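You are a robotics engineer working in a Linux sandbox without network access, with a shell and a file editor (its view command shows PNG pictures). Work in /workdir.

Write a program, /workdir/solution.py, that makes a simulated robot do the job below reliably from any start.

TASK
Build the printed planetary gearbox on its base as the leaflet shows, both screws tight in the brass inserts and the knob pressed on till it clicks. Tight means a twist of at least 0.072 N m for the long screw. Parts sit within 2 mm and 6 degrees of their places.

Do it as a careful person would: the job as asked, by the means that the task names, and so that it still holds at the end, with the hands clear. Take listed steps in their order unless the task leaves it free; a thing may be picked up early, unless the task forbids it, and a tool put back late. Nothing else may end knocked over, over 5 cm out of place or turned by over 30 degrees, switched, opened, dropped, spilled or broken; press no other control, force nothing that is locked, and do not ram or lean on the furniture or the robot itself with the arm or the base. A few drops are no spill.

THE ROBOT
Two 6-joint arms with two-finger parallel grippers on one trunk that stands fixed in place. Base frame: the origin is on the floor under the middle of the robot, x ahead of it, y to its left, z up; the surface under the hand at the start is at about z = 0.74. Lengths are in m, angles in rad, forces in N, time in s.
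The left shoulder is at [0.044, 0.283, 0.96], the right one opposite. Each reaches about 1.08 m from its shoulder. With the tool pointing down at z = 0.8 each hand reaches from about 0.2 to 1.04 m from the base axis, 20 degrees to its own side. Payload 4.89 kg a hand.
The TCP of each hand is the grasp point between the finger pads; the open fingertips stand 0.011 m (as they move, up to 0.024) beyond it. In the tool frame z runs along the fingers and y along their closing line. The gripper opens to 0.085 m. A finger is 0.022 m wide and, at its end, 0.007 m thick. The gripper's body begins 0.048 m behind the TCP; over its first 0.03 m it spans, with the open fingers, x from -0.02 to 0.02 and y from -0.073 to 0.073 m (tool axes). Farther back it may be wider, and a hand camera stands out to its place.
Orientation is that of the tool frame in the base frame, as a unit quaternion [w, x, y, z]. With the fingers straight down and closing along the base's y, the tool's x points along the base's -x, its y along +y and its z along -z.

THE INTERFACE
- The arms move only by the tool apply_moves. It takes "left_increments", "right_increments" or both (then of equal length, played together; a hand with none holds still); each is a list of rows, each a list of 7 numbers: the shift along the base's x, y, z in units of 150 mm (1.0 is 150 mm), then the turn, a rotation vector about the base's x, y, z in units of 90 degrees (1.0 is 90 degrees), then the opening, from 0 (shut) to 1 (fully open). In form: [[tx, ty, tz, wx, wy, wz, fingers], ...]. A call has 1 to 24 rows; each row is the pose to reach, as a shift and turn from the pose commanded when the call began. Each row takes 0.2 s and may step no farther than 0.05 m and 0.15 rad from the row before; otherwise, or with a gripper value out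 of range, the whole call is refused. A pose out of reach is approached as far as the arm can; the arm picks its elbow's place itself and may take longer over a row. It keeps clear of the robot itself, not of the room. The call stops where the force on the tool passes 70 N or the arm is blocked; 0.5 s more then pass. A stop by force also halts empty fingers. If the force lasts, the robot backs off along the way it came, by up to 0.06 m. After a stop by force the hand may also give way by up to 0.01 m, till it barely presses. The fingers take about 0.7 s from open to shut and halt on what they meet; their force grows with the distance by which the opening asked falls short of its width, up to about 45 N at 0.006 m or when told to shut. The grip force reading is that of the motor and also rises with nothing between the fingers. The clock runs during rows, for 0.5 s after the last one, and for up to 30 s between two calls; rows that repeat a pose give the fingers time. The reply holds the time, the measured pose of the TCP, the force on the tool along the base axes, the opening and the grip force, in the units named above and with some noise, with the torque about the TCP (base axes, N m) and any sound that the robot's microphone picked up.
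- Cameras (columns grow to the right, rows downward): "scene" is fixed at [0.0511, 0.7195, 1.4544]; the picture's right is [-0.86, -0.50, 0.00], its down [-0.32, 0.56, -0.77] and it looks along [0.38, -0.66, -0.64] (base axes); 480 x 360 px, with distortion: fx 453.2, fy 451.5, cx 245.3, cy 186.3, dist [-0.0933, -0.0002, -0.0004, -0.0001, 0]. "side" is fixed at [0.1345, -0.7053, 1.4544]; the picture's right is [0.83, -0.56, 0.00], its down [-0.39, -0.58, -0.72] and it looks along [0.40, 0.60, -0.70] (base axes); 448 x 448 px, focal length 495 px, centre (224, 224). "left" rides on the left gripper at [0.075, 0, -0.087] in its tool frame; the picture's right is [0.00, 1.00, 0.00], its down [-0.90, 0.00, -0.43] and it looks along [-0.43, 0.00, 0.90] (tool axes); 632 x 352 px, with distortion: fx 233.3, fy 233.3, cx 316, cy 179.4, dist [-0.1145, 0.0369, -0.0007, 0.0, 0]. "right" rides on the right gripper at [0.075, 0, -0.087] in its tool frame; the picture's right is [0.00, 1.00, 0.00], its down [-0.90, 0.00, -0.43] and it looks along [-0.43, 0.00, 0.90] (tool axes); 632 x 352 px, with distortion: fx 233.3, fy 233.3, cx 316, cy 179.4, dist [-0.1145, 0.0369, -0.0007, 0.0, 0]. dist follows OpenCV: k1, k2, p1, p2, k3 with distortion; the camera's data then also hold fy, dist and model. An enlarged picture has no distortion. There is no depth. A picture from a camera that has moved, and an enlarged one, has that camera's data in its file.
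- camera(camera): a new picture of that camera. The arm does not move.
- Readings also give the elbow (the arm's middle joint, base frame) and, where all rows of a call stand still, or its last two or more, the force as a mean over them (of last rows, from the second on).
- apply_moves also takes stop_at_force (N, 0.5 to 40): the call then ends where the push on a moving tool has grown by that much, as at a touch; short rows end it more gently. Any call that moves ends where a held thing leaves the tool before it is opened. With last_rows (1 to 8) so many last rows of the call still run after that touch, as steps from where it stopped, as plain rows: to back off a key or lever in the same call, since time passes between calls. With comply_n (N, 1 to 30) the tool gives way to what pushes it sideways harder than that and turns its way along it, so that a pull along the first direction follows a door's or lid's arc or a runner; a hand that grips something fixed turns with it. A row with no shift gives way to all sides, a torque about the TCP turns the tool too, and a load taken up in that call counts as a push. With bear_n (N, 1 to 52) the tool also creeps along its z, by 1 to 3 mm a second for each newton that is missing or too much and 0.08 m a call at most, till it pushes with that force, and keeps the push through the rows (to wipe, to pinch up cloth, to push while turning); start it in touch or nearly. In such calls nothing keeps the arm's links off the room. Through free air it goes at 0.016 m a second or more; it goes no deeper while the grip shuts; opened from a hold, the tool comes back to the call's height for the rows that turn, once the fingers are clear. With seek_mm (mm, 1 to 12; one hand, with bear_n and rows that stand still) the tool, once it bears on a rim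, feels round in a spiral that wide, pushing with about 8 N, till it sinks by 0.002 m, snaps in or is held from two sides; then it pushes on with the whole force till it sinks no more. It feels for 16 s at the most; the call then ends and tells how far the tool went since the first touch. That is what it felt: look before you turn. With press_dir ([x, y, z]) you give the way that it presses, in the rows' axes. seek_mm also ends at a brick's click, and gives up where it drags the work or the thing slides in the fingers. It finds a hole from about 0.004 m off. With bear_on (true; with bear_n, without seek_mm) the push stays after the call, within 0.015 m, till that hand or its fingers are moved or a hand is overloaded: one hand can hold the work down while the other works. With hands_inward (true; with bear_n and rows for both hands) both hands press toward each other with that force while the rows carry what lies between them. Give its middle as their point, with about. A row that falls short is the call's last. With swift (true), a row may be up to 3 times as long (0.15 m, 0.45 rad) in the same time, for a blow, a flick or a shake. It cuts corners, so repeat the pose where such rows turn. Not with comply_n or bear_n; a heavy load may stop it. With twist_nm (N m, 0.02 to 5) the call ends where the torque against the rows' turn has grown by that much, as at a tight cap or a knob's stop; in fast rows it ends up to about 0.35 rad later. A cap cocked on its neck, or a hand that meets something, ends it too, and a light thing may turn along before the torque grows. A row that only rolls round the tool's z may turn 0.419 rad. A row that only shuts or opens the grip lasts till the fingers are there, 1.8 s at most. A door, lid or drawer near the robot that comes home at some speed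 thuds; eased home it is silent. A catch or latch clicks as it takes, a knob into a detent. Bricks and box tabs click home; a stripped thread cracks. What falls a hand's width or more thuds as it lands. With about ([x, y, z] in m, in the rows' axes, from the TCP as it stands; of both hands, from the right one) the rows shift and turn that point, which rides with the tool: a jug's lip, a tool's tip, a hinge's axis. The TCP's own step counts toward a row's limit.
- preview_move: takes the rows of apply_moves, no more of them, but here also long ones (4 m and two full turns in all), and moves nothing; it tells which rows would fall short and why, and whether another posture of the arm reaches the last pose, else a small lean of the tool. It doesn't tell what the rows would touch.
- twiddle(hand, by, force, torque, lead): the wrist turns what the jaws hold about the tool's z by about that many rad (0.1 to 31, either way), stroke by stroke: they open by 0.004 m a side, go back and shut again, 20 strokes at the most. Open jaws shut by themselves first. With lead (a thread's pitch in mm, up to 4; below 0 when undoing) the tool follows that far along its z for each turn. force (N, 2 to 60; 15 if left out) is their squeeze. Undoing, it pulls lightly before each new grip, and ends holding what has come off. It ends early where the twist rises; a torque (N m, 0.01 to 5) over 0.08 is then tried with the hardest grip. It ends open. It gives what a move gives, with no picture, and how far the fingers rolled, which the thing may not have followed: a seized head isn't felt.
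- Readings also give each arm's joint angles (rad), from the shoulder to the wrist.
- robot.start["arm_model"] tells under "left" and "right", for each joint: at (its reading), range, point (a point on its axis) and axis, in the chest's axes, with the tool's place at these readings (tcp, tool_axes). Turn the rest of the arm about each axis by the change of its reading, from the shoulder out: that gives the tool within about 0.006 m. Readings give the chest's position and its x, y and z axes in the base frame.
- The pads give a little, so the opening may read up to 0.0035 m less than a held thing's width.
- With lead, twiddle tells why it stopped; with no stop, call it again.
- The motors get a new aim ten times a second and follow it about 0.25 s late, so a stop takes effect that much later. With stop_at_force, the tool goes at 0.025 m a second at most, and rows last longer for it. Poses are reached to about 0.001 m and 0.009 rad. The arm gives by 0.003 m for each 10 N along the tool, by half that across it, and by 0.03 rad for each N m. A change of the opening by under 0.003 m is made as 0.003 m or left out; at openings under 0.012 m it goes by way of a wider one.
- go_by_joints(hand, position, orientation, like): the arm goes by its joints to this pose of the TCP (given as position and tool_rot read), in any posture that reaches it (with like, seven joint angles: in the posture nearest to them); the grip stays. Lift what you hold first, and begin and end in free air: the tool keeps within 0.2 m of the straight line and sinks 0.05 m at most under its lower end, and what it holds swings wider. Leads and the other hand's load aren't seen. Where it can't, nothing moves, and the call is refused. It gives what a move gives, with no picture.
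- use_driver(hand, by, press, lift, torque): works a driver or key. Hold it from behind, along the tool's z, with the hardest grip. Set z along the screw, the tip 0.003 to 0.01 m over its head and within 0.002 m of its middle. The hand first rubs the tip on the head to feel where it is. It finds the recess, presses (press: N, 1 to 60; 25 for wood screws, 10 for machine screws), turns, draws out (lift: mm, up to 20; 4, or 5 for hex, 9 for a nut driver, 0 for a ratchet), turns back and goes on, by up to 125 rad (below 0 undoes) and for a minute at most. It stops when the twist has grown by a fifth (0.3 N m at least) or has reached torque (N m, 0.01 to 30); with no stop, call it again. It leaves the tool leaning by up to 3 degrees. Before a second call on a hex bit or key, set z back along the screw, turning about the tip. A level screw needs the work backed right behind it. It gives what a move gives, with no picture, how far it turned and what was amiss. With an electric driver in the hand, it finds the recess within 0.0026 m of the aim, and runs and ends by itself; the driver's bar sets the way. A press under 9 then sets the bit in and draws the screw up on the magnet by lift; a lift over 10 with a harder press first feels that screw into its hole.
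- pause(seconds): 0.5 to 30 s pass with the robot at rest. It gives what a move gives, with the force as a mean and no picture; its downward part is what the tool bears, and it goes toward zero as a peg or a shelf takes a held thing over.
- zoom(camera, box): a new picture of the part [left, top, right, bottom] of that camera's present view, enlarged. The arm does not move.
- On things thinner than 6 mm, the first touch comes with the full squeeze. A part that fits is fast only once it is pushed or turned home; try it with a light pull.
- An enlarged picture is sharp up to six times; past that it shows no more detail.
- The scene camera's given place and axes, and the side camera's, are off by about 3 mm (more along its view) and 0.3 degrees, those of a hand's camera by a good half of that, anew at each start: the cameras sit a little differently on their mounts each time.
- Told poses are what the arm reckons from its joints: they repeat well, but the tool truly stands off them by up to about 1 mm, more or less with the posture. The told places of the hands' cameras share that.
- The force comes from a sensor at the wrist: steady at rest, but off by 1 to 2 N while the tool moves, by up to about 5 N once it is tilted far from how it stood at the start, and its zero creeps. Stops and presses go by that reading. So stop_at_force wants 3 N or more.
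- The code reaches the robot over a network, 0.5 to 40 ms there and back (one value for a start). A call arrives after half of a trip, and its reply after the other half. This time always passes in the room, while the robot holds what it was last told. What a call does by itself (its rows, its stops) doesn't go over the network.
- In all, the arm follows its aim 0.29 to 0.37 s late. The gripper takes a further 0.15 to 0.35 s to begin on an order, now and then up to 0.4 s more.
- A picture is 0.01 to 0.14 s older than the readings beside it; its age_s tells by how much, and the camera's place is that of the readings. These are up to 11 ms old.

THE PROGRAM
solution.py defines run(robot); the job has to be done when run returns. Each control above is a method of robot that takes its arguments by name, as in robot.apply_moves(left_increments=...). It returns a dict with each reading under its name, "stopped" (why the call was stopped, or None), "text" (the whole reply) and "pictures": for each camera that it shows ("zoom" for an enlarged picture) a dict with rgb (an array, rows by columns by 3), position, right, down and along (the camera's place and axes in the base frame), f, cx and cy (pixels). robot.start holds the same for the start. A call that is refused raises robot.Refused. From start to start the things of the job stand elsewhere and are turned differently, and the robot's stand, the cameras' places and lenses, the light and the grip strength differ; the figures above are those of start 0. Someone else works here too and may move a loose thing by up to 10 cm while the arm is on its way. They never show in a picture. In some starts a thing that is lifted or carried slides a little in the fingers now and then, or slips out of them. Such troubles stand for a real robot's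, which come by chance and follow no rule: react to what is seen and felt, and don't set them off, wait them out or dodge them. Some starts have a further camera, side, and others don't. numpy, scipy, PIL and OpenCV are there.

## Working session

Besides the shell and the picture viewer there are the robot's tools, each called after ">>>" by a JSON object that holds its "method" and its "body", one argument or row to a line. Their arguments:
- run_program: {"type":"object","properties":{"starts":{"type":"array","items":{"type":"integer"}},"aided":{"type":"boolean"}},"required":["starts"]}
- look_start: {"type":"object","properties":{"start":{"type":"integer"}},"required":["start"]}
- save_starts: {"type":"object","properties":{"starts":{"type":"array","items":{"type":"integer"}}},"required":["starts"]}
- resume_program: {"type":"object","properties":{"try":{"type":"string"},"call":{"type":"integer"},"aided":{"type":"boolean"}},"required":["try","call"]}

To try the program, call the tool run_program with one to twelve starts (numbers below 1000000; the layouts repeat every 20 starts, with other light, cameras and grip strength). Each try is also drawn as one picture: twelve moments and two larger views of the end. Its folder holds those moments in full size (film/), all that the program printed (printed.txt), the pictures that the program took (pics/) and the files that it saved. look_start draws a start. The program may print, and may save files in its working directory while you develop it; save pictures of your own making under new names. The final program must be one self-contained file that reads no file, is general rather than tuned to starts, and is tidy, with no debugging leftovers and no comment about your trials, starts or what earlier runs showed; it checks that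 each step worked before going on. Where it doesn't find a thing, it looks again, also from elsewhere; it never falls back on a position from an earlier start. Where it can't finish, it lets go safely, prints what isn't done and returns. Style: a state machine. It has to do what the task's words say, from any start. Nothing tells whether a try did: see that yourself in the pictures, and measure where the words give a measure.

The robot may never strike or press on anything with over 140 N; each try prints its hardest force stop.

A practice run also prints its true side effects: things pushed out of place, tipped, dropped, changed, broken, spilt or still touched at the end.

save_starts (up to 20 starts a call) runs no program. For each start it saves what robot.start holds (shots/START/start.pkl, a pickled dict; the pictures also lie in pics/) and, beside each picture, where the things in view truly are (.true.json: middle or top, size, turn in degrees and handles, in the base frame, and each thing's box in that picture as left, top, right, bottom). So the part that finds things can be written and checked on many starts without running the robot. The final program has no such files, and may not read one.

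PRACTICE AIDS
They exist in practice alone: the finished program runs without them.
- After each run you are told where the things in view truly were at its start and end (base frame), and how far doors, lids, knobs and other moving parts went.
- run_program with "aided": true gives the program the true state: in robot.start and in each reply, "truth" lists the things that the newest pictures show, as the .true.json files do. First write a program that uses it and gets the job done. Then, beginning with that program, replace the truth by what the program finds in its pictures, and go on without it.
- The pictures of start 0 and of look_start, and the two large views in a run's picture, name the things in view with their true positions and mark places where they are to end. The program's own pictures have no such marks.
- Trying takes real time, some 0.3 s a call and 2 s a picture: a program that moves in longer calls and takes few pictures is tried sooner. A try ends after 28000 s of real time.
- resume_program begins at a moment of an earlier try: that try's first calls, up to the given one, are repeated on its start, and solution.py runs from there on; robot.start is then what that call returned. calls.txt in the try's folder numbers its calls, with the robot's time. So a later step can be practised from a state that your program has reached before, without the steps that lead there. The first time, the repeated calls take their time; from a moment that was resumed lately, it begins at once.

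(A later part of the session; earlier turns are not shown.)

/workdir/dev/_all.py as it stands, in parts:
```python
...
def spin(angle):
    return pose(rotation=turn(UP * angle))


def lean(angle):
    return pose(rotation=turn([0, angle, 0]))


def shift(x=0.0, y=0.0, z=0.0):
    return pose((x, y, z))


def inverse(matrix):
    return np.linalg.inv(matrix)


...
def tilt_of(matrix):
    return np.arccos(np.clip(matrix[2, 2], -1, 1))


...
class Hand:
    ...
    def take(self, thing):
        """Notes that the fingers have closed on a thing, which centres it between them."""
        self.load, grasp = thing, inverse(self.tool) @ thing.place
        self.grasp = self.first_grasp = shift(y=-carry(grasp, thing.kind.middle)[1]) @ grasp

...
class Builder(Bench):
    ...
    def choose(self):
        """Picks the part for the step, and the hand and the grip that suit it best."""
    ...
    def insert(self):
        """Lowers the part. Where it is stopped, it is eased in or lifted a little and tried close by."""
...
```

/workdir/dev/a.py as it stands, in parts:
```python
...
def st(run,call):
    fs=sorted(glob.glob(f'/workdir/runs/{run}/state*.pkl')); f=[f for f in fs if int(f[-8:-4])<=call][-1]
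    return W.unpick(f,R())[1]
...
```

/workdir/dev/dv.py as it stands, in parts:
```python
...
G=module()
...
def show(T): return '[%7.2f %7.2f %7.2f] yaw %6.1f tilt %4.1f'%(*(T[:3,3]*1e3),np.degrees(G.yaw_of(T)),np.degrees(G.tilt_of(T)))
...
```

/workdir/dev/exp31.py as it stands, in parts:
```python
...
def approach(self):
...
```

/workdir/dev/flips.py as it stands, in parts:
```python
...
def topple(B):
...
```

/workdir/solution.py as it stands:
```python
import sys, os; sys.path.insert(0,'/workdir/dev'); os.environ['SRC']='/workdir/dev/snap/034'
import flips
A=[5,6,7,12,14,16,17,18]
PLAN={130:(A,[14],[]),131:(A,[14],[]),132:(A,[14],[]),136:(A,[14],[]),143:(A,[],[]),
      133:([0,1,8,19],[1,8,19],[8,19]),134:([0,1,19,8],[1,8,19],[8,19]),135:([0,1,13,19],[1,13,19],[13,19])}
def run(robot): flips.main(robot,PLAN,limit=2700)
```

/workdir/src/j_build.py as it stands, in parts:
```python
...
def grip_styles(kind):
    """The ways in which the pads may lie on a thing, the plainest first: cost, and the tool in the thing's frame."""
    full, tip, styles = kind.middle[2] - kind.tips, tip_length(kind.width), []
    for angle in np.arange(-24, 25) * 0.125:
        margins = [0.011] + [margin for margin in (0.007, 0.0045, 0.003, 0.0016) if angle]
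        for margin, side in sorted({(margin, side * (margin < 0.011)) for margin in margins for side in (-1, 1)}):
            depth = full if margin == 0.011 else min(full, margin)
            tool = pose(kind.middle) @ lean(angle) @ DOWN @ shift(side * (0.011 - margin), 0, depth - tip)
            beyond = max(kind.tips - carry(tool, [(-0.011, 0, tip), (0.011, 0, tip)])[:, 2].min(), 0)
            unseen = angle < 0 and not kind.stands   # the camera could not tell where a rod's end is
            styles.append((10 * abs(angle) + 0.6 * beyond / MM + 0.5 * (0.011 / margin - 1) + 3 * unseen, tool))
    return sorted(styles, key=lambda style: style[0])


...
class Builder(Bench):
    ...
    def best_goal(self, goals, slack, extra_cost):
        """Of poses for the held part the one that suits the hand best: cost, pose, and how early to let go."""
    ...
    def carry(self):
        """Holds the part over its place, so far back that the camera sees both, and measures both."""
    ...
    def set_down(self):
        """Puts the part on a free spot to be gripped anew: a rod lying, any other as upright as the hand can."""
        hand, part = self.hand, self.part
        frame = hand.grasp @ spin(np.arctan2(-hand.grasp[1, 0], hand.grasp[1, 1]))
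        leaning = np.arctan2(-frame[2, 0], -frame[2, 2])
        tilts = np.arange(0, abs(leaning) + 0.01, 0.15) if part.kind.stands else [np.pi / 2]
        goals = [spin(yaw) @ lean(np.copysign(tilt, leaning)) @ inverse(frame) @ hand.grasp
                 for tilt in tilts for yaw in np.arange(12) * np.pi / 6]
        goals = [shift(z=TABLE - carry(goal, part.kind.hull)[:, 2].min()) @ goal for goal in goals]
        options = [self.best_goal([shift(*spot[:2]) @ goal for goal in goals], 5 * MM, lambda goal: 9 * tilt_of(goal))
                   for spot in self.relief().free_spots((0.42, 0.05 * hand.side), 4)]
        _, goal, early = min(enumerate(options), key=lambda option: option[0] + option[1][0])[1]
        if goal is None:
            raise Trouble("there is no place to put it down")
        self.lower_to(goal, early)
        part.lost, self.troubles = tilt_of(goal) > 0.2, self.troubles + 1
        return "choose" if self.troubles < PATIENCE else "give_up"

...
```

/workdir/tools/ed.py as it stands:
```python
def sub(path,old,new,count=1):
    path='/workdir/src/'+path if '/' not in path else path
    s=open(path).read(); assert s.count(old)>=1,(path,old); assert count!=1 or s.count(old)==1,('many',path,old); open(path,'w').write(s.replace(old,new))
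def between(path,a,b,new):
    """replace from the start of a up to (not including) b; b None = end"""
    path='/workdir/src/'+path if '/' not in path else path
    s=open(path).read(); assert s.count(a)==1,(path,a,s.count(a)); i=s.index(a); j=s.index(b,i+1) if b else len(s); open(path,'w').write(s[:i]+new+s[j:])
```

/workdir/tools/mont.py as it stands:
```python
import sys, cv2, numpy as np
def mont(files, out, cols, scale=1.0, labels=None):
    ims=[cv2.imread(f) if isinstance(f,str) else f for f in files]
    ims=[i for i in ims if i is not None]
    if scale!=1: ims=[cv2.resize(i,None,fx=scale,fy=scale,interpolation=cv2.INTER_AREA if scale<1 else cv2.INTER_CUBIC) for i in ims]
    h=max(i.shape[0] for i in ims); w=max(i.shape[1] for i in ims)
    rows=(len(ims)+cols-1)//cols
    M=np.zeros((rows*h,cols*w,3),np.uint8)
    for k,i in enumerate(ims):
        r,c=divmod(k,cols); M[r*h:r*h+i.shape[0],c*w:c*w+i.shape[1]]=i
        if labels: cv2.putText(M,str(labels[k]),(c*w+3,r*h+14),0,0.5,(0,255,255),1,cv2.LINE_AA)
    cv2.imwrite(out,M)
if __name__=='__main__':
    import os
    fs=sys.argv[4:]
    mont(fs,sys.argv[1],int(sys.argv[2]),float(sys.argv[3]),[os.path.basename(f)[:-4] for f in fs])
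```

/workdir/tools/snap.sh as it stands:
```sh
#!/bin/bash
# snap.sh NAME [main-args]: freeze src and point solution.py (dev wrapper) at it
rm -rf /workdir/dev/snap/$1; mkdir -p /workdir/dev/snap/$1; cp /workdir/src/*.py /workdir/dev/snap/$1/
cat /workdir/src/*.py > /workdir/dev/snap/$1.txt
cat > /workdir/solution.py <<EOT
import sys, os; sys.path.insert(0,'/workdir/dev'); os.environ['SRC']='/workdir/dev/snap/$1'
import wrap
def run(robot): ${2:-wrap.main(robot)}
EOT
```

```bash
cd /workdir; for s in 130 131 132 133 134 135 136; do echo == $s; grep -n "TOPPLE" runs/034_start$s/log.txt runs/034_start$s/printed.txt | cut -c1-200; tail -5 runs/034_start$s/log.txt | cut -c1-200; ls runs/034_start$s | grep state | tail -2; done; cat dev/a.py dev/dv.py
```

```text
== 130
runs/034_start130/log.txt:281:TOPPLE plan left [ 442.83 -202.79  771.51] yaw   20.3 tilt 43.0
runs/034_start130/log.txt:308:    c,goal,early=min(options,key=lambda o:o[0]); print('TOPPLE to',W.show(goal),c,early)
  File "/workdir/dev/dv.py", line 41, in show
    def show(T): return '[%7.2f %7.2f %7.2f] yaw %6.1f tilt %4.1f'%(*(T[:3,3]*1e3),np.degrees(G.yaw_of(T)),np.degrees(G.tilt_of(T)))
                                                                      ~^^^^^^
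TypeError: 'NoneType' object is not subscriptable
END index 4 calls 161 real 636 cpu 73 mem 287 TypeError("'NoneType' object is not subscriptable")
state0148.pkl
state0152.pkl
== 131
runs/034_start131/log.txt:244:TOPPLE plan left [ 546.91 -126.38  769.64] yaw   82.0 tilt 57.3
runs/034_start131/log.txt:271:    c,goal,early=min(options,key=lambda o:o[0]); print('TOPPLE to',W.show(goal),c,early)
  File "/workdir/dev/dv.py", line 41, in show
    def show(T): return '[%7.2f %7.2f %7.2f] yaw %6.1f tilt %4.1f'%(*(T[:3,3]*1e3),np.degrees(G.yaw_of(T)),np.degrees(G.tilt_of(T)))
                                                                      ~^^^^^^
TypeError: 'NoneType' object is not subscriptable
END index 4 calls 142 real 560 cpu 74 mem 286 TypeError("'NoneType' object is not subscriptable")
state0131.pkl
state0133.pkl
== 132
runs/034_start132/log.txt:242:TOPPLE plan right [ 491.03 -261.16  770.70] yaw   95.8 tilt 50.1
runs/034_start132/log.txt:271:    c,goal,early=min(options,key=lambda o:o[0]); print('TOPPLE to',W.show(goal),c,early)
  File "/workdir/dev/dv.py", line 41, in show
    def show(T): return '[%7.2f %7.2f %7.2f] yaw %6.1f tilt %4.1f'%(*(T[:3,3]*1e3),np.degrees(G.yaw_of(T)),np.degrees(G.tilt_of(T)))
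                                                                      ~^^^^^^
TypeError: 'NoneType' object is not subscriptable
END index 4 calls 142 real 567 cpu 72 mem 293 TypeError("'NoneType' object is not subscriptable")
state0130.pkl
state0132.pkl
== 133
runs/034_start133/log.txt:128:TOPPLE plan right [ 258.73 -382.30  777.34] yaw   58.4 tilt 57.3
runs/034_start133/log.txt:155:    c,goal,early=min(options,key=lambda o:o[0]); print('TOPPLE to',W.show(goal),c,early)
  File "/workdir/dev/dv.py", line 41, in show
    def show(T): return '[%7.2f %7.2f %7.2f] yaw %6.1f tilt %4.1f'%(*(T[:3,3]*1e3),np.degrees(G.yaw_of(T)),np.degrees(G.tilt_of(T)))
                                                                      ~^^^^^^
TypeError: 'NoneType' object is not subscriptable
END index 1 calls 81 real 383 cpu 63 mem 284 TypeError("'NoneType' object is not subscriptable")
state0070.pkl
state0072.pkl
== 134
runs/034_start134/log.txt:125:TOPPLE plan left [ 417.37  -57.96  777.34] yaw   17.4 tilt 57.3
runs/034_start134/log.txt:152:    c,goal,early=min(options,key=lambda o:o[0]); print('TOPPLE to',W.show(goal),c,early)
  File "/workdir/dev/dv.py", line 41, in show
    def show(T): return '[%7.2f %7.2f %7.2f] yaw %6.1f tilt %4.1f'%(*(T[:3,3]*1e3),np.degrees(G.yaw_of(T)),np.degrees(G.tilt_of(T)))
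                                                                      ~^^^^^^
TypeError: 'NoneType' object is not subscriptable
END index 1 calls 79 real 396 cpu 72 mem 289 TypeError("'NoneType' object is not subscriptable")
state0068.pkl
state0070.pkl
== 135
runs/034_start135/log.txt:139:TOPPLE plan right [ 278.10 -499.21  777.34] yaw  -20.9 tilt 57.3
runs/034_start135/log.txt:166:    c,goal,early=min(options,key=lambda o:o[0]); print('TOPPLE to',W.show(goal),c,early)
  File "/workdir/dev/dv.py", line 41, in show
    def show(T): return '[%7.2f %7.2f %7.2f] yaw %6.1f tilt %4.1f'%(*(T[:3,3]*1e3),np.degrees(G.yaw_of(T)),np.degrees(G.tilt_of(T)))
                                                                      ~^^^^^^
TypeError: 'NoneType' object is not subscriptable
END index 1 calls 86 real 423 cpu 68 mem 283 TypeError("'NoneType' object is not subscriptable")
state0075.pkl
state0077.pkl
== 136
runs/034_start136/log.txt:241:TOPPLE plan right [ 473.29 -257.29  769.64] yaw   70.6 tilt 57.3
runs/034_start136/log.txt:268:    c,goal,early=min(options,key=lambda o:o[0]); print('TOPPLE to',W.show(goal),c,early)
  File "/workdir/dev/dv.py", line 41, in show
    def show(T): return '[%7.2f %7.2f %7.2f] yaw %6.1f tilt %4.1f'%(*(T[:3,3]*1e3),np.degrees(G.yaw_of(T)),np.degrees(G.tilt_of(T)))
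                                                                      ~^^^^^^
TypeError: 'NoneType' object is not subscriptable
END index 4 calls 141 real 588 cpu 73 mem 285 TypeError("'NoneType' object is not subscriptable")
state0130.pkl
state0132.pkl
import sys; sys.path.insert(0,'/workdir/dev')
from dv import *
import wrap as W, re
class R: pass
def st(run,call):
    fs=sorted(glob.glob(f'/workdir/runs/{run}/state*.pkl')); f=[f for f in fs if int(f[-8:-4])<=call][-1]
    return W.unpick(f,R())[1]
def axis(h,tool):
    across,wrist,out,up=h.joints(tool); UP=G.UP
    ahead,distance=np.cross(across,UP),np.hypot(out,up)
    cosine=(G.UPPER_ARM**2+distance**2-G.FOREARM**2)/(2*G.UPPER_ARM*distance)
    slope=np.arctan2(up,out)+np.arccos(np.clip(cosine,-1,1))
    elbow=h.shoulder+G.UPPER_ARM*(np.cos(slope)*ahead+np.sin(slope)*UP)
    return across,wrist,wrist+h.side*0.13*across,elbow
if __name__=='__main__':
  for run,call,dz in (('023_start76',74,0.003),('023_start69',601,0),('023_start69',610,0),('022_start45',0,0)):
    if call==0: continue
    B=st(run,call); h=B.right; tool=G.shift(z=dz)@B.approach
    across,wrist,end,elbow=axis(h,tool)
    d=[t for t in B.loose if t.kind is G.DRIVER][0]
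    print(run,'tool',show(tool@G.DOWN),'driver',show(d.place)); print(' wrist',wrist,'end',end,'elbow',elbow,'shoulder',h.shoulder)
    top=G.carry(d.place,[(x,y,0.224) for x in np.linspace(-.021,.021,7) for y in np.linspace(-.021,.021,7)])
    for name,a,b in (('forearm',end,elbow),('w1',wrist,end)):
        t=np.clip((top-a)@(b-a)/((b-a)@(b-a)),0,1); D=np.linalg.norm(top-(a+t[:,None]*(b-a)),axis=1); k=D.argmin()
        print('  ',name,'dist %.3f at t=%.2f'%(D[k],t[k]),'offset',top[k]-(a+t[k]*(b-a)),'across',(top[k]-(a+t[k]*(b-a)))@across)
    rel=B.relief(B.part); print('   gap',rel.gap(h.arm_points(tool),rel.known))
"""dev helpers: load source pieces, saved pictures, overlays"""
import sys, json, glob, os, pickle, types
import numpy as np, cv2
np.set_printoptions(precision=4,suppress=True,linewidth=200)
sys.path.insert(0,'/workdir/tools')
from mont import mont
def source(): return ''.join(open(f).read() for f in sorted(glob.glob(os.environ.get('SRC','/workdir/src')+'/*.py')))
def module():
    m=types.ModuleType('gearbox'); sys.modules['gearbox']=m
    open('/workdir/dev/_all.py','w').write(source()) if os.access('/workdir/dev',os.W_OK) and os.getcwd().startswith('/workdir') and 'runs' not in os.getcwd() else None
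    exec(compile(source(),'/workdir/dev/_all.py','exec'),m.__dict__); return m
G=module()
calR=np.array([0.579,-1.584,0.988,-0.098,0.470,2.677,-0.245])*1e-3
calL=np.array([0.556,-1.687,1.339,-0.184,-0.639,0.894,3.38])*1e-3
def pic(path):
    d=json.load(open(path[:-4]+'.json')); d['rgb']=cv2.imread(path)[:,:,::-1].copy(); return d
def load(path,cal=np.zeros(7),blinds=()):
    p=pic(path); return G.View(p,cal,blinds)
def overlay(view,shape,place,crop=None,k=2,im=None):
    im=cv2.resize(view.rgb[:,:,::-1],None,fx=k,fy=k,interpolation=cv2.INTER_CUBIC) if im is None else im
    pts,n,px,w=view.match(shape,place,1.8)
    uv=view.project(G.carry(place,pts)); e=np.abs(((uv-px)*n).sum(1))
    al=min(1.5,max(0.6,0.15e-3*view.scale(place[:3,3])))
    for p,ok in zip(uv,(w>0.4)&(e<al)):
        cv2.circle(im,tuple((((p+.5)*k-.5)*16).astype(int)),16,(0,255,0) if ok else (255,0,255),-1,cv2.LINE_AA,4)
    if crop and len(uv):
        c=((uv.min(0)+uv.max(0))/2*k).astype(int); h=int(max((uv.max(0)-uv.min(0)).max()*k*0.62,30))
        im=cv2.resize(cv2.getRectSubPix(im,(2*h,2*h),tuple(map(float,c))),(crop,crop),interpolation=cv2.INTER_AREA)
    elif crop: im=np.zeros((crop,crop,3),np.uint8)
    return im
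def ortho(view,place,hx,hy,res,z=0):
    X,Y=np.meshgrid(np.arange(-hx,hx,res),-np.arange(-hy,hy,res))
    uv=view.project(G.carry(place,np.stack([X,Y,0*X+z],-1))).astype(np.float32)
    return cv2.remap(view.rgb,uv[...,0],uv[...,1],cv2.INTER_CUBIC)[:,:,::-1].copy()
def gridlines(im,hx,hy,res,every=0.01):
    for x in np.arange(-int(hx/every),int(hx/every)+1):
        u=int(round((x*every+hx)/res)); cv2.line(im,(u,0),(u,6),(0,255,255)); cv2.putText(im,str(int(round(x*every*1000))),(u-8,18),0,0.3,(0,255,255))
    for y in np.arange(-int(hy/every),int(hy/every)+1):
        v=int(round((hy-y*every)/res)); cv2.line(im,(0,v),(6,v),(0,255,255)); cv2.putText(im,str(int(round(y*every*1000))),(8,v+3),0,0.3,(0,255,255))
    return im
def show(T): return '[%7.2f %7.2f %7.2f] yaw %6.1f tilt %4.1f'%(*(T[:3,3]*1e3),np.degrees(G.yaw_of(T)),np.degrees(G.tilt_of(T)))
def ray(v,uv): return G.unit(v.camera[:3,:3]@np.r_[(np.array(uv)-v.centre)/v.focal,1])
def tri(obs):
    A=np.zeros((3,3)); b=np.zeros(3)
    for v,uv in obs:
        d=ray(v,uv); M=np.eye(3)-np.outer(d,d); A+=M; b+=M@v.eye
    return np.linalg.solve(A,b)
def fitdims(build,dims,groups,free=(0,1,5),reaches=(6,4,2.5,2,1.8)):
    dims=np.array(dims,float)+0.0031; places=[p for _,p in groups]; nf=len(free); nd=len(dims)
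    def mv(p,d):
        e=np.zeros(6); e[list(free)]=d*1e-3; return G.pose(p[:3,3]+e[:3],G.turn(e[3:])@p[:3,:3])
    for r in list(reaches)+[reaches[-1]]*4:
      for rep in range(2):
        sh=build(*dims); M=[]
        for (views,_),p in zip(groups,places):
            for v in views:
                eye=G.carry(G.inverse(p),v.eye)
                keep=Shape_nohide(sh).edges(eye); vis=~sh.hides(keep[:,:3],eye)&v.shows(G.carry(p,keep[:,:3]))
                pts,n,px,w=v.match(sh,p,r); M.append((v,eye,vis,n,px,w))
        def res(x):
            s=Shape_nohide(build(*x[:nd])); o=[]; k=0
            for gi,((views,_),p) in enumerate(zip(groups,places)):
                q=mv(p,x[nd+nf*gi:nd+nf*gi+nf])
                for _ in views:
                    v,eye,vis,n,px,w=M[k]; k+=1
                    e=s.edges(eye)
                    if len(e)!=len(vis): return None
                    o.append(((v.project(G.carry(q,e[vis,:3]))-px)*n).sum(1))
            return np.concatenate(o)
        x=np.r_[dims,np.zeros(nf*len(groups))]; e0=res(x); J=[]
        for i in range(len(x)):
            for h in (1e-4,-1e-4):
                e=res(x+np.eye(len(x))[i]*h)
                if e is not None: break
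            J.append((e-e0)/h)
        J=np.array(J).T; W=np.concatenate([m[5] for m in M]); d=np.zeros(len(x))
        for _ in range(4):
            w=W/(1+((e0+J@d)/(0.35*r))**2)**2
            d=-np.linalg.solve(J.T@(J*w[:,None])+0.5*np.eye(len(x)),J.T@(e0*w))
        x=x+d; dims=x[:nd]; places=[mv(p,x[nd+nf*i:nd+nf*i+nf]) for i,p in enumerate(places)]
    return dims,places
def Shape_nohide(sh):
    s=G.Shape(); s.lines=sh.lines; s.sides=sh.sides; return s
```

```bash
cd /workdir; cat > /tmp/t1.py <<'E'
import sys; sys.path.insert(0,'/workdir/dev')
from a import *
from gearbox import *
B=st('034_start132',132)
styles=G.grip_styles
G.grip_styles=lambda kind:sorted([(c-10*np.arccos(-t[2,2])*1.5+15,t) for c,t in styles(kind) if 0.75<np.arccos(-t[2,2])<1.05],key=lambda s:s[0])
B.use=lambda h:setattr(B,'hand',h)
print(B.index)
G.STEPS[:]=[G.STEPS[i] for i in [5,6,7,12,14,16,17,18]]
print(B.choose(),show(B.approach@DOWN))
hand,part=B.hand,B.part
hand.tool=B.approach; hand.take(part)
print(hand.grasp)
frame=hand.grasp@spin(np.arctan2(-hand.grasp[1,0],hand.grasp[1,1])); leaning=np.arctan2(-frame[2,0],-frame[2,2])
print(frame,leaning)
for t in (0,0.5,1.0,1.5,1.7,2.0):
    g=lean(np.copysign(t,leaning))@inverse(frame)@hand.grasp
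    tool=g@inverse(hand.grasp)
    print(t,show(g),show(tool@DOWN))
E
python3 /tmp/t1.py
```

```text
4
pick [ 491.03 -261.16  770.70] yaw   95.8 tilt 50.1
[[-0.     -0.641  -0.7675  0.0111]
 [-1.      0.     -0.      0.    ]
 [ 0.      0.7675 -0.641   0.019 ]
 [ 0.      0.      0.      1.    ]]
[[-0.641   0.     -0.7675  0.0111]
 [-0.      1.     -0.      0.    ]
 [ 0.7675 -0.     -0.641   0.019 ]
 [ 0.      0.      0.      1.    ]] -0.8750000000000001
0 [   0.00    0.00    0.00] yaw  -90.0 tilt  0.0 [  -7.52    0.00   20.70] yaw    0.0 tilt 50.1
0.5 [   0.00    0.00    0.00] yaw  -90.0 tilt 28.6 [ -16.53    0.00   14.56] yaw    0.0 tilt 78.8
1.0 [   0.00    0.00    0.00] yaw  -90.0 tilt 57.3 [ -21.48    0.00    4.86] yaw    0.0 tilt 107.4
1.5 [   0.00    0.00    0.00] yaw  -90.0 tilt 85.9 [ -21.18    0.00   -6.04] yaw    0.0 tilt 136.1
1.7 [   0.00    0.00    0.00] yaw  -90.0 tilt 97.4 [ -19.56    0.00  -10.12] yaw    0.0 tilt 147.5
2.0 [  -0.00    0.00    0.00] yaw  -90.0 tilt 114.6 [ -15.70    0.00  -15.45] yaw   -0.0 tilt 164.7
```

```bash
cd /workdir; python3 - <<'E'
import sys; sys.path.insert(0,'tools')
from ed import *
sub('src/j_build.py','leaning = np.arctan2(-frame[2, 0], -frame[2, 2])','leaning = np.arctan2(frame[2, 0], -frame[2, 2])')
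E
grep -n "leaning = np.arctan2" src/j_build.py
sed -i 's/leaning=np.arctan2(-frame\[2,0\],-frame\[2,2\])/leaning=np.arctan2(frame[2,0],-frame[2,2])/' dev/flips.py /tmp/t1.py
cat >> /tmp/t1.py <<'E'
import flips
for run,call,keep in (('034_start130',152,[5,6,7,12,14]),('034_start131',133,[5,6,7,12,14]),('034_start132',132,[5,6,7,12,14]),('034_start136',132,[5,6,7,12,14]),('034_start133',72,[0,1]),('034_start134',70,[0,1]),('034_start135',77,[0,1])):
    import importlib
    G.grip_styles=styles
    B=st(run,call)
    G.STEPS[:]=[FULL[i] for i in keep]
    B.use=lambda h,B=B:setattr(B,'hand',h)
    def pick(B=B):
        B.hand.tool=B.approach; B.hand.take(B.part)
    B.pick=pick
    def lower(goal,early=0,B=B):
        print('   lower: part',show(goal),'tool',show(goal@inverse(B.hand.grasp)@DOWN),early); B.hand.load=None; B.goal=goal
    B.lower_to=lower
    flips.topple(B)
    part=B.part; p=shift(*B.goal[:2,3])@spin(0.3)@lean(np.pi)
    part.place=shift(z=TABLE-carry(p,part.kind.hull)[:,2].min())@p; part.lost=False
    for k in range(3):
        print('  ',B.choose(),B.hand.name,show(B.approach@DOWN)); pick()
        nxt=None
        try: nxt=B.set_down()
        except Trouble as e: print('   TROUBLE',e); break
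        if tilt_of(B.goal)<1.3: break
        part.place=B.goal; part.lost=False
E
sed -i 's/^B=st(.034_start132.,132)/FULL=list(G.STEPS); B=st("034_start132",132)/' /tmp/t1.py; time python3 /tmp/t1.py
```

```text
429:        leaning = np.arctan2(frame[2, 0], -frame[2, 2])
4
pick [ 491.03 -261.16  770.70] yaw   95.8 tilt 50.1
[[-0.     -0.641  -0.7675  0.0111]
 [-1.      0.     -0.      0.    ]
 [ 0.      0.7675 -0.641   0.019 ]
 [ 0.      0.      0.      1.    ]]
[[-0.641   0.     -0.7675  0.0111]
 [-0.      1.     -0.      0.    ]
 [ 0.7675 -0.     -0.641   0.019 ]
 [ 0.      0.      0.      1.    ]] 0.8750000000000001
0 [   0.00    0.00    0.00] yaw  -90.0 tilt  0.0 [  -7.52    0.00   20.70] yaw    0.0 tilt 50.1
0.5 [   0.00    0.00    0.00] yaw  -90.0 tilt 28.6 [   3.33    0.00   21.77] yaw    0.0 tilt 21.5
1.0 [   0.00    0.00    0.00] yaw  -90.0 tilt 57.3 [  13.36    0.00   17.51] yaw    0.0 tilt  7.2
1.5 [   0.00    0.00   -0.00] yaw  -90.0 tilt 85.9 [  20.12    0.00    8.97] yaw    0.0 tilt 35.8
1.7 [  -0.00    0.00   -0.00] yaw  -90.0 tilt 97.4 [  21.50    0.00    4.79] yaw    0.0 tilt 47.3
2.0 [  -0.00    0.00   -0.00] yaw  -90.0 tilt 114.6 [  21.95    0.00   -1.78] yaw    0.0 tilt 64.5
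TOPPLE plan left [ 442.83 -202.79  771.51] yaw   20.3 tilt 43.0
TOPPLE to [ 450.00  130.00  769.84] yaw  -90.0 tilt 97.4 9.435398163397448 0.008
   lower: part [ 450.00  130.00  769.84] yaw  -90.0 tilt 97.4 tool [ 450.00  152.02  772.40] yaw  -90.0 tilt 54.4 0.008
   pick left [ 448.65  134.36  760.13] yaw  -72.8 tilt 29.6
   lower: part [ 263.00   18.00  769.59] yaw  -90.0 tilt 94.5 tool [ 274.73   18.00  775.10] yaw   -0.0 tilt 55.9 0.0
   pick left [ 248.64   18.00  784.37] yaw    0.0 tilt  8.6
   lower: part [ 263.00   18.00  752.64] yaw -120.0 tilt 25.8 tool [ 270.42   13.71  771.38] yaw  -30.0 tilt 60.2 0.0
TOPPLE plan left [ 546.91 -126.38  769.64] yaw   82.0 tilt 57.3
TOPPLE to [ 559.00   79.00  770.08] yaw    0.0 tilt 108.9 4.7499999999999964 0.0
   lower: part [ 559.00   79.00  770.08] yaw    0.0 tilt 108.9 tool [ 537.33   79.00  772.76] yaw   -0.0 tilt 51.6 0.0
   pick left [ 554.64   77.65  760.13] yaw   17.2 tilt 29.6
   lower: part [ 552.00  179.00  768.98] yaw   60.0 tilt 85.9 tool [ 558.21  189.76  772.67] yaw   60.0 tilt 64.5 0.0
   pick left [ 541.40  160.64  772.59] yaw -120.0 tilt 57.3
   lower: part [ 552.00  179.00  740.00] yaw  150.0 tilt  0.0 tool [ 550.18  180.05  761.40] yaw  -30.0 tilt 28.6 0.0
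TOPPLE plan right [ 491.03 -261.16  770.70] yaw   95.8 tilt 50.1
TOPPLE to [ 297.00  -96.00  770.08] yaw  -60.0 tilt 108.9 4.711799387799147 0.0
   lower: part [ 297.00  -96.00  770.08] yaw  -60.0 tilt 108.9 tool [ 316.07  -84.99  770.50] yaw   30.0 tilt 58.7 0.0
   pick right [ 301.36  -94.65  760.13] yaw   17.2 tilt 29.6
   lower: part [ 476.00  -47.00  770.11] yaw   30.0 tilt 103.1 tool [ 466.67  -52.39  777.31] yaw   30.0 tilt 47.3 0.0
   pick right [ 493.70  -36.78  777.06] yaw   30.0 tilt 38.7
   lower: part [ 476.00  -47.00  748.58] yaw  -90.0 tilt 17.2 tool [ 476.00  -41.51  769.46] yaw  -90.0 tilt 47.3 0.0
TOPPLE plan right [ 473.29 -257.29  769.64] yaw   70.6 tilt 57.3
TOPPLE to [ 402.00 -102.00  770.08] yaw   30.0 tilt 108.9 4.711799387799147 0.0
   lower: part [ 402.00 -102.00  770.08] yaw   30.0 tilt 108.9 tool [ 383.24 -112.83  772.76] yaw   30.0 tilt 51.6 0.0
   pick right [ 397.64 -103.35  760.13] yaw   17.2 tilt 29.6
   lower: part [ 402.00 -102.00  768.98] yaw  -30.0 tilt 85.9 tool [ 412.76 -108.21  772.67] yaw  -30.0 tilt 64.5 0.0
   pick right [ 383.75  -91.46  775.86] yaw  -30.0 tilt 43.0
   lower: part [ 402.00 -102.00  740.00] yaw  -30.0 tilt  0.0 tool [ 406.66 -104.69  761.51] yaw  -30.0 tilt 43.0 0.0
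TOPPLE plan right [ 258.73 -382.30  777.34] yaw   58.4 tilt 57.3
TOPPLE to [ 412.00  221.00  764.78] yaw   30.0 tilt 103.1 6.135398163397446 0.0
   lower: part [ 412.00  221.00  764.78] yaw   30.0 tilt 103.1 tool [ 412.00  181.86  768.18] yaw   90.0 tilt 45.8 0.0
   pick right [ 424.20  209.70  761.98] yaw  -42.8 tilt 51.1
   lower: part [ 418.00 -138.00  755.87] yaw -120.0 tilt 77.3 tool [ 421.90 -144.75  774.66] yaw  -60.0 tilt 51.6 0.0
   pick right [ 435.56 -168.42  771.55] yaw  -60.0 tilt 34.4
   lower: part [ 418.00 -138.00  740.00] yaw  -30.0 tilt  0.0 tool [ 411.41 -141.81  777.70] yaw   30.0 tilt 43.0 0.0
TOPPLE plan left [ 417.37  -57.96  777.34] yaw   17.4 tilt 57.3
TOPPLE to [ 487.00  -35.00  764.78] yaw   30.0 tilt 103.1 5.649999999999997 0.0
   lower: part [ 487.00  -35.00  764.78] yaw   30.0 tilt 103.1 tool [ 447.86  -35.00  768.18] yaw   -0.0 tilt 45.8 0.0
   pick left [ 503.62  -34.36  761.98] yaw    2.2 tilt 51.1
   lower: part [ 487.00  -35.00  755.20] yaw  -15.0 tilt 77.3 tool [ 494.79  -35.00  773.99] yaw   -0.0 tilt 51.6 0.0
   pick right [ 522.68  -35.00  767.81] yaw   -0.0 tilt 63.0
   lower: part [ 487.00  -36.00  740.00] yaw   15.0 tilt  0.0 tool [ 483.11  -38.24  777.58] yaw   30.0 tilt 14.3 0.0
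TOPPLE plan right [ 278.10 -499.21  777.34] yaw  -20.9 tilt 57.3
TOPPLE to [ 542.00   69.00  764.78] yaw   90.0 tilt 103.1 5.611799387799148 0.0
   lower: part [ 542.00   69.00  764.78] yaw   90.0 tilt 103.1 tool [ 508.10   49.43  768.18] yaw   30.0 tilt 45.8 0.0
   pick right [ 537.44   83.74  763.25] yaw  107.2 tilt 58.2
   lower: part [ 546.00   -1.00  755.87] yaw  120.0 tilt 77.3 tool [ 551.91    2.41  773.21] yaw   30.0 tilt 44.4 0.0
   pick right [ 577.30   19.32  771.69] yaw   22.2 tilt 36.6
   lower: part [ 546.00   -1.00  740.00] yaw  105.0 tilt  0.0 tool [ 538.46   -1.00  779.82] yaw   -0.0 tilt 43.0 0.0
real	0m50.453s
user	0m50.024s
sys	0m0.811s
```

```bash
cd /workdir; python3 - <<'E'
import sys; sys.path.insert(0,'tools')
from ed import *
sub('src/j_build.py','''            unseen = angle < 0 and not kind.stands   # the camera could not tell where a rod's end is
''','''            if abs(angle) > 1.6:   # it will be put down and gripped anew in any case
                beyond = 5 * MM
            unseen = angle < 0 and not kind.stands   # the camera could not tell where a rod's end is
''')
E
time python3 /tmp/t1.py | tail -42
```

```text
TOPPLE plan left [ 546.91 -126.38  769.64] yaw   82.0 tilt 57.3
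TOPPLE to [ 559.00   79.00  770.08] yaw    0.0 tilt 108.9 4.7499999999999964 0.0
   lower: part [ 559.00   79.00  770.08] yaw    0.0 tilt 108.9 tool [ 537.33   79.00  772.76] yaw   -0.0 tilt 51.6 0.0
   pick left [ 550.80   76.46  759.28] yaw -162.8 tilt 51.1
   lower: part [ 552.00  179.00  768.34] yaw -150.0 tilt 77.3 tool [ 540.84  172.56  774.25] yaw   30.0 tilt 51.6 0.0
   pick left [ 566.20  187.20  780.40] yaw   30.0 tilt 34.4
   lower: part [ 552.00  179.00  744.34] yaw -180.0 tilt  8.6 tool [ 546.71  179.00  763.99] yaw    0.0 tilt 34.4 0.0
TOPPLE plan right [ 491.03 -261.16  770.70] yaw   95.8 tilt 50.1
TOPPLE to [ 297.00  -96.00  770.08] yaw  -60.0 tilt 108.9 4.711799387799147 0.0
   lower: part [ 297.00  -96.00  770.08] yaw  -60.0 tilt 108.9 tool [ 316.07  -84.99  770.50] yaw   30.0 tilt 58.7 0.0
   pick right [ 305.20  -93.46  759.28] yaw   17.2 tilt 51.1
   lower: part [ 476.00  -47.00  768.34] yaw  -90.0 tilt 77.3 tool [ 476.00  -34.11  774.25] yaw  -90.0 tilt 51.6 0.0
   pick right [ 476.00  -65.46  778.99] yaw   90.0 tilt 34.4
   lower: part [ 476.00  -47.00  740.00] yaw -150.0 tilt  0.0 tool [ 481.49  -43.83  760.34] yaw   30.0 tilt 43.0 0.001
TOPPLE plan right [ 473.29 -257.29  769.64] yaw   70.6 tilt 57.3
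TOPPLE to [ 402.00 -102.00  770.08] yaw   30.0 tilt 108.9 4.711799387799147 0.0
   lower: part [ 402.00 -102.00  770.08] yaw   30.0 tilt 108.9 tool [ 383.24 -112.83  772.76] yaw   30.0 tilt 51.6 0.0
   pick right [ 403.95 -108.32  760.23] yaw  -72.8 tilt 43.9
   lower: part [ 402.00 -102.00  768.98] yaw  -60.0 tilt 85.9 tool [ 391.03 -108.34  774.71] yaw   30.0 tilt 50.1 0.0
   pick right [ 417.13  -93.27  781.66] yaw   30.0 tilt 21.5
   lower: part [ 402.00 -102.00  748.58] yaw   30.0 tilt 17.2 tool [ 404.75 -106.76  769.46] yaw  120.0 tilt 47.3 0.0
TOPPLE plan right [ 258.73 -382.30  777.34] yaw   58.4 tilt 57.3
TOPPLE to [ 412.00  221.00  764.78] yaw   30.0 tilt 103.1 6.135398163397446 0.0
   lower: part [ 412.00  221.00  764.78] yaw   30.0 tilt 103.1 tool [ 412.00  181.86  768.18] yaw   90.0 tilt 45.8 0.0
   pick right [ 423.32  210.52  763.25] yaw  -42.8 tilt 58.2
   lower: part [ 418.00 -138.00  755.87] yaw -120.0 tilt 77.3 tool [ 421.41 -143.91  773.21] yaw  -60.0 tilt 44.4 0.0
   pick right [ 435.56 -168.42  771.55] yaw  -60.0 tilt 34.4
   lower: part [ 418.00 -138.00  740.00] yaw  -30.0 tilt  0.0 tool [ 411.41 -141.81  777.70] yaw   30.0 tilt 43.0 0.0
TOPPLE plan left [ 417.37  -57.96  777.34] yaw   17.4 tilt 57.3
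TOPPLE to [ 487.00  -35.00  764.78] yaw   30.0 tilt 103.1 5.649999999999997 0.0
   lower: part [ 487.00  -35.00  764.78] yaw   30.0 tilt 103.1 tool [ 447.86  -35.00  768.18] yaw   -0.0 tilt 45.8 0.0
   pick left [ 494.20  -21.36  763.25] yaw   62.2 tilt 58.2
   lower: part [ 487.00  -35.00  755.20] yaw   45.0 tilt 77.3 tool [ 493.82  -35.00  772.54] yaw    0.0 tilt 44.4 0.0
   pick right [ 522.68  -35.00  767.81] yaw   -0.0 tilt 63.0
   lower: part [ 487.00  -36.00  740.00] yaw   75.0 tilt  0.0 tool [ 483.11  -38.24  777.58] yaw   30.0 tilt 14.3 0.0
TOPPLE plan right [ 278.10 -499.21  777.34] yaw  -20.9 tilt 57.3
TOPPLE to [ 542.00   69.00  764.78] yaw   90.0 tilt 103.1 5.611799387799148 0.0
   lower: part [ 542.00   69.00  764.78] yaw   90.0 tilt 103.1 tool [ 508.10   49.43  768.18] yaw   30.0 tilt 45.8 0.0
   pick right [ 537.44   83.74  763.25] yaw  107.2 tilt 58.2
   lower: part [ 546.00   -1.00  755.87] yaw  120.0 tilt 77.3 tool [ 551.91    2.41  773.21] yaw   30.0 tilt 44.4 0.0
   pick right [ 577.30   19.32  771.69] yaw   22.2 tilt 36.6
   lower: part [ 546.00   -1.00  740.00] yaw  105.0 tilt  0.0 tool [ 538.46   -1.00  779.82] yaw   -0.0 tilt 43.0 0.0
real	0m44.990s
user	0m44.681s
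sys	0m0.680s
```

```bash
cd /workdir; python3 - <<'E'
import sys; sys.path.insert(0,'tools')
from ed import *
sub('src/j_build.py','''        options = [self.best_goal([shift(*spot[:2]) @ goal for goal in goals], 5 * MM, lambda goal: 9 * tilt_of(goal))
''','''        options = [self.best_goal([shift(*spot[:2]) @ goal for goal in goals], 5 * MM,
                                  lambda goal: 9 * (tilt_of(goal) + tilt_of(goal) ** 2))
''')
E
time python3 /tmp/t1.py | tail -46 | grep -v TOPPLE | cut -c1-130; nproc; free -g | head -2
```

```text
   pick left [ 458.20  132.54  759.28] yaw   17.2 tilt 51.1
   lower: part [ 566.00  -33.00  768.34] yaw   90.0 tilt 77.3 tool [ 566.00  -45.89  774.25] yaw   90.0 tilt 51.6 0.0
   pick right [ 566.00  -14.59  776.60] yaw   90.0 tilt 63.0
   lower: part [ 460.00  -90.00  740.00] yaw   30.0 tilt  0.0 tool [ 456.51  -92.01  759.77] yaw   30.0 tilt 14.3 0.001
   lower: part [ 559.00   79.00  770.08] yaw    0.0 tilt 108.9 tool [ 537.33   79.00  772.76] yaw   -0.0 tilt 51.6 0.0
   pick left [ 550.80   76.46  759.28] yaw -162.8 tilt 51.1
   lower: part [ 552.00  179.00  768.34] yaw -150.0 tilt 77.3 tool [ 540.84  172.56  774.25] yaw   30.0 tilt 51.6 0.0
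   pick left [ 566.20  187.20  780.40] yaw   30.0 tilt 34.4
   lower: part [ 552.00  179.00  744.34] yaw -180.0 tilt  8.6 tool [ 546.71  179.00  763.99] yaw    0.0 tilt 34.4 0.0
   lower: part [ 297.00  -96.00  770.08] yaw  -60.0 tilt 108.9 tool [ 316.07  -84.99  770.50] yaw   30.0 tilt 58.7 0.0
   pick right [ 305.20  -93.46  759.28] yaw   17.2 tilt 51.1
   lower: part [ 476.00  -47.00  768.34] yaw  -90.0 tilt 77.3 tool [ 476.00  -34.11  774.25] yaw  -90.0 tilt 51.6 0.0
   pick right [ 476.00  -65.46  778.99] yaw   90.0 tilt 34.4
   lower: part [ 476.00  -47.00  740.00] yaw -150.0 tilt  0.0 tool [ 481.49  -43.83  760.34] yaw   30.0 tilt 43.0 0.001
   lower: part [ 402.00 -102.00  770.08] yaw   30.0 tilt 108.9 tool [ 383.24 -112.83  772.76] yaw   30.0 tilt 51.6 0.0
   pick right [ 403.95 -108.32  760.23] yaw  -72.8 tilt 43.9
   lower: part [ 402.00 -102.00  768.98] yaw  -60.0 tilt 85.9 tool [ 391.03 -108.34  774.71] yaw   30.0 tilt 50.1 0.0
   pick right [ 417.13  -93.27  781.66] yaw   30.0 tilt 21.5
   lower: part [ 402.00 -102.00  748.58] yaw   30.0 tilt 17.2 tool [ 404.75 -106.76  769.46] yaw  120.0 tilt 47.3 0.0
   lower: part [ 412.00  221.00  764.78] yaw   30.0 tilt 103.1 tool [ 412.00  181.86  768.18] yaw   90.0 tilt 45.8 0.0
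   pick right [ 423.32  210.52  763.25] yaw  -42.8 tilt 58.2
   lower: part [ 418.00 -138.00  755.87] yaw -120.0 tilt 77.3 tool [ 421.41 -143.91  773.21] yaw  -60.0 tilt 44.4 0.0
   pick right [ 435.56 -168.42  771.55] yaw  -60.0 tilt 34.4
   lower: part [ 418.00 -138.00  740.00] yaw  -30.0 tilt  0.0 tool [ 411.41 -141.81  777.70] yaw   30.0 tilt 43.0 0.0
   lower: part [ 487.00  -35.00  764.78] yaw   30.0 tilt 103.1 tool [ 447.86  -35.00  768.18] yaw   -0.0 tilt 45.8 0.0
   pick left [ 494.20  -21.36  763.25] yaw   62.2 tilt 58.2
   lower: part [ 487.00  -35.00  755.20] yaw   45.0 tilt 77.3 tool [ 493.82  -35.00  772.54] yaw    0.0 tilt 44.4 0.0
   pick right [ 522.68  -35.00  767.81] yaw   -0.0 tilt 63.0
   lower: part [ 487.00  -36.00  740.00] yaw   75.0 tilt  0.0 tool [ 483.11  -38.24  777.58] yaw   30.0 tilt 14.3 0.0
   lower: part [ 542.00   69.00  764.78] yaw   90.0 tilt 103.1 tool [ 508.10   49.43  768.18] yaw   30.0 tilt 45.8 0.0
   pick right [ 537.44   83.74  763.25] yaw  107.2 tilt 58.2
   lower: part [ 546.00   -1.00  755.87] yaw  120.0 tilt 77.3 tool [ 551.91    2.41  773.21] yaw   30.0 tilt 44.4 0.0
   pick right [ 577.30   19.32  771.69] yaw   22.2 tilt 36.6
   lower: part [ 546.00   -1.00  740.00] yaw  105.0 tilt  0.0 tool [ 538.46   -1.00  779.82] yaw   -0.0 tilt 43.0 0.0
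2
               total        used        free      shared  buff/cache   available
Mem:               3           0           3           0           0           3
real	0m36.866s
user	0m36.753s
sys	0m0.555s
```

```bash
cd /workdir; cp solution.py /tmp/plan.py; tools/snap.sh 035; sed 's/034/035/' /tmp/plan.py > solution.py; cat solution.py
```

```text
import sys, os; sys.path.insert(0,'/workdir/dev'); os.environ['SRC']='/workdir/dev/snap/035'
import flips
A=[5,6,7,12,14,16,17,18]
PLAN={130:(A,[14],[]),131:(A,[14],[]),132:(A,[14],[]),136:(A,[14],[]),143:(A,[],[]),
      133:([0,1,8,19],[1,8,19],[8,19]),134:([0,1,19,8],[1,8,19],[8,19]),135:([0,1,13,19],[1,13,19],[13,19])}
def run(robot): flips.main(robot,PLAN,limit=2700)
```

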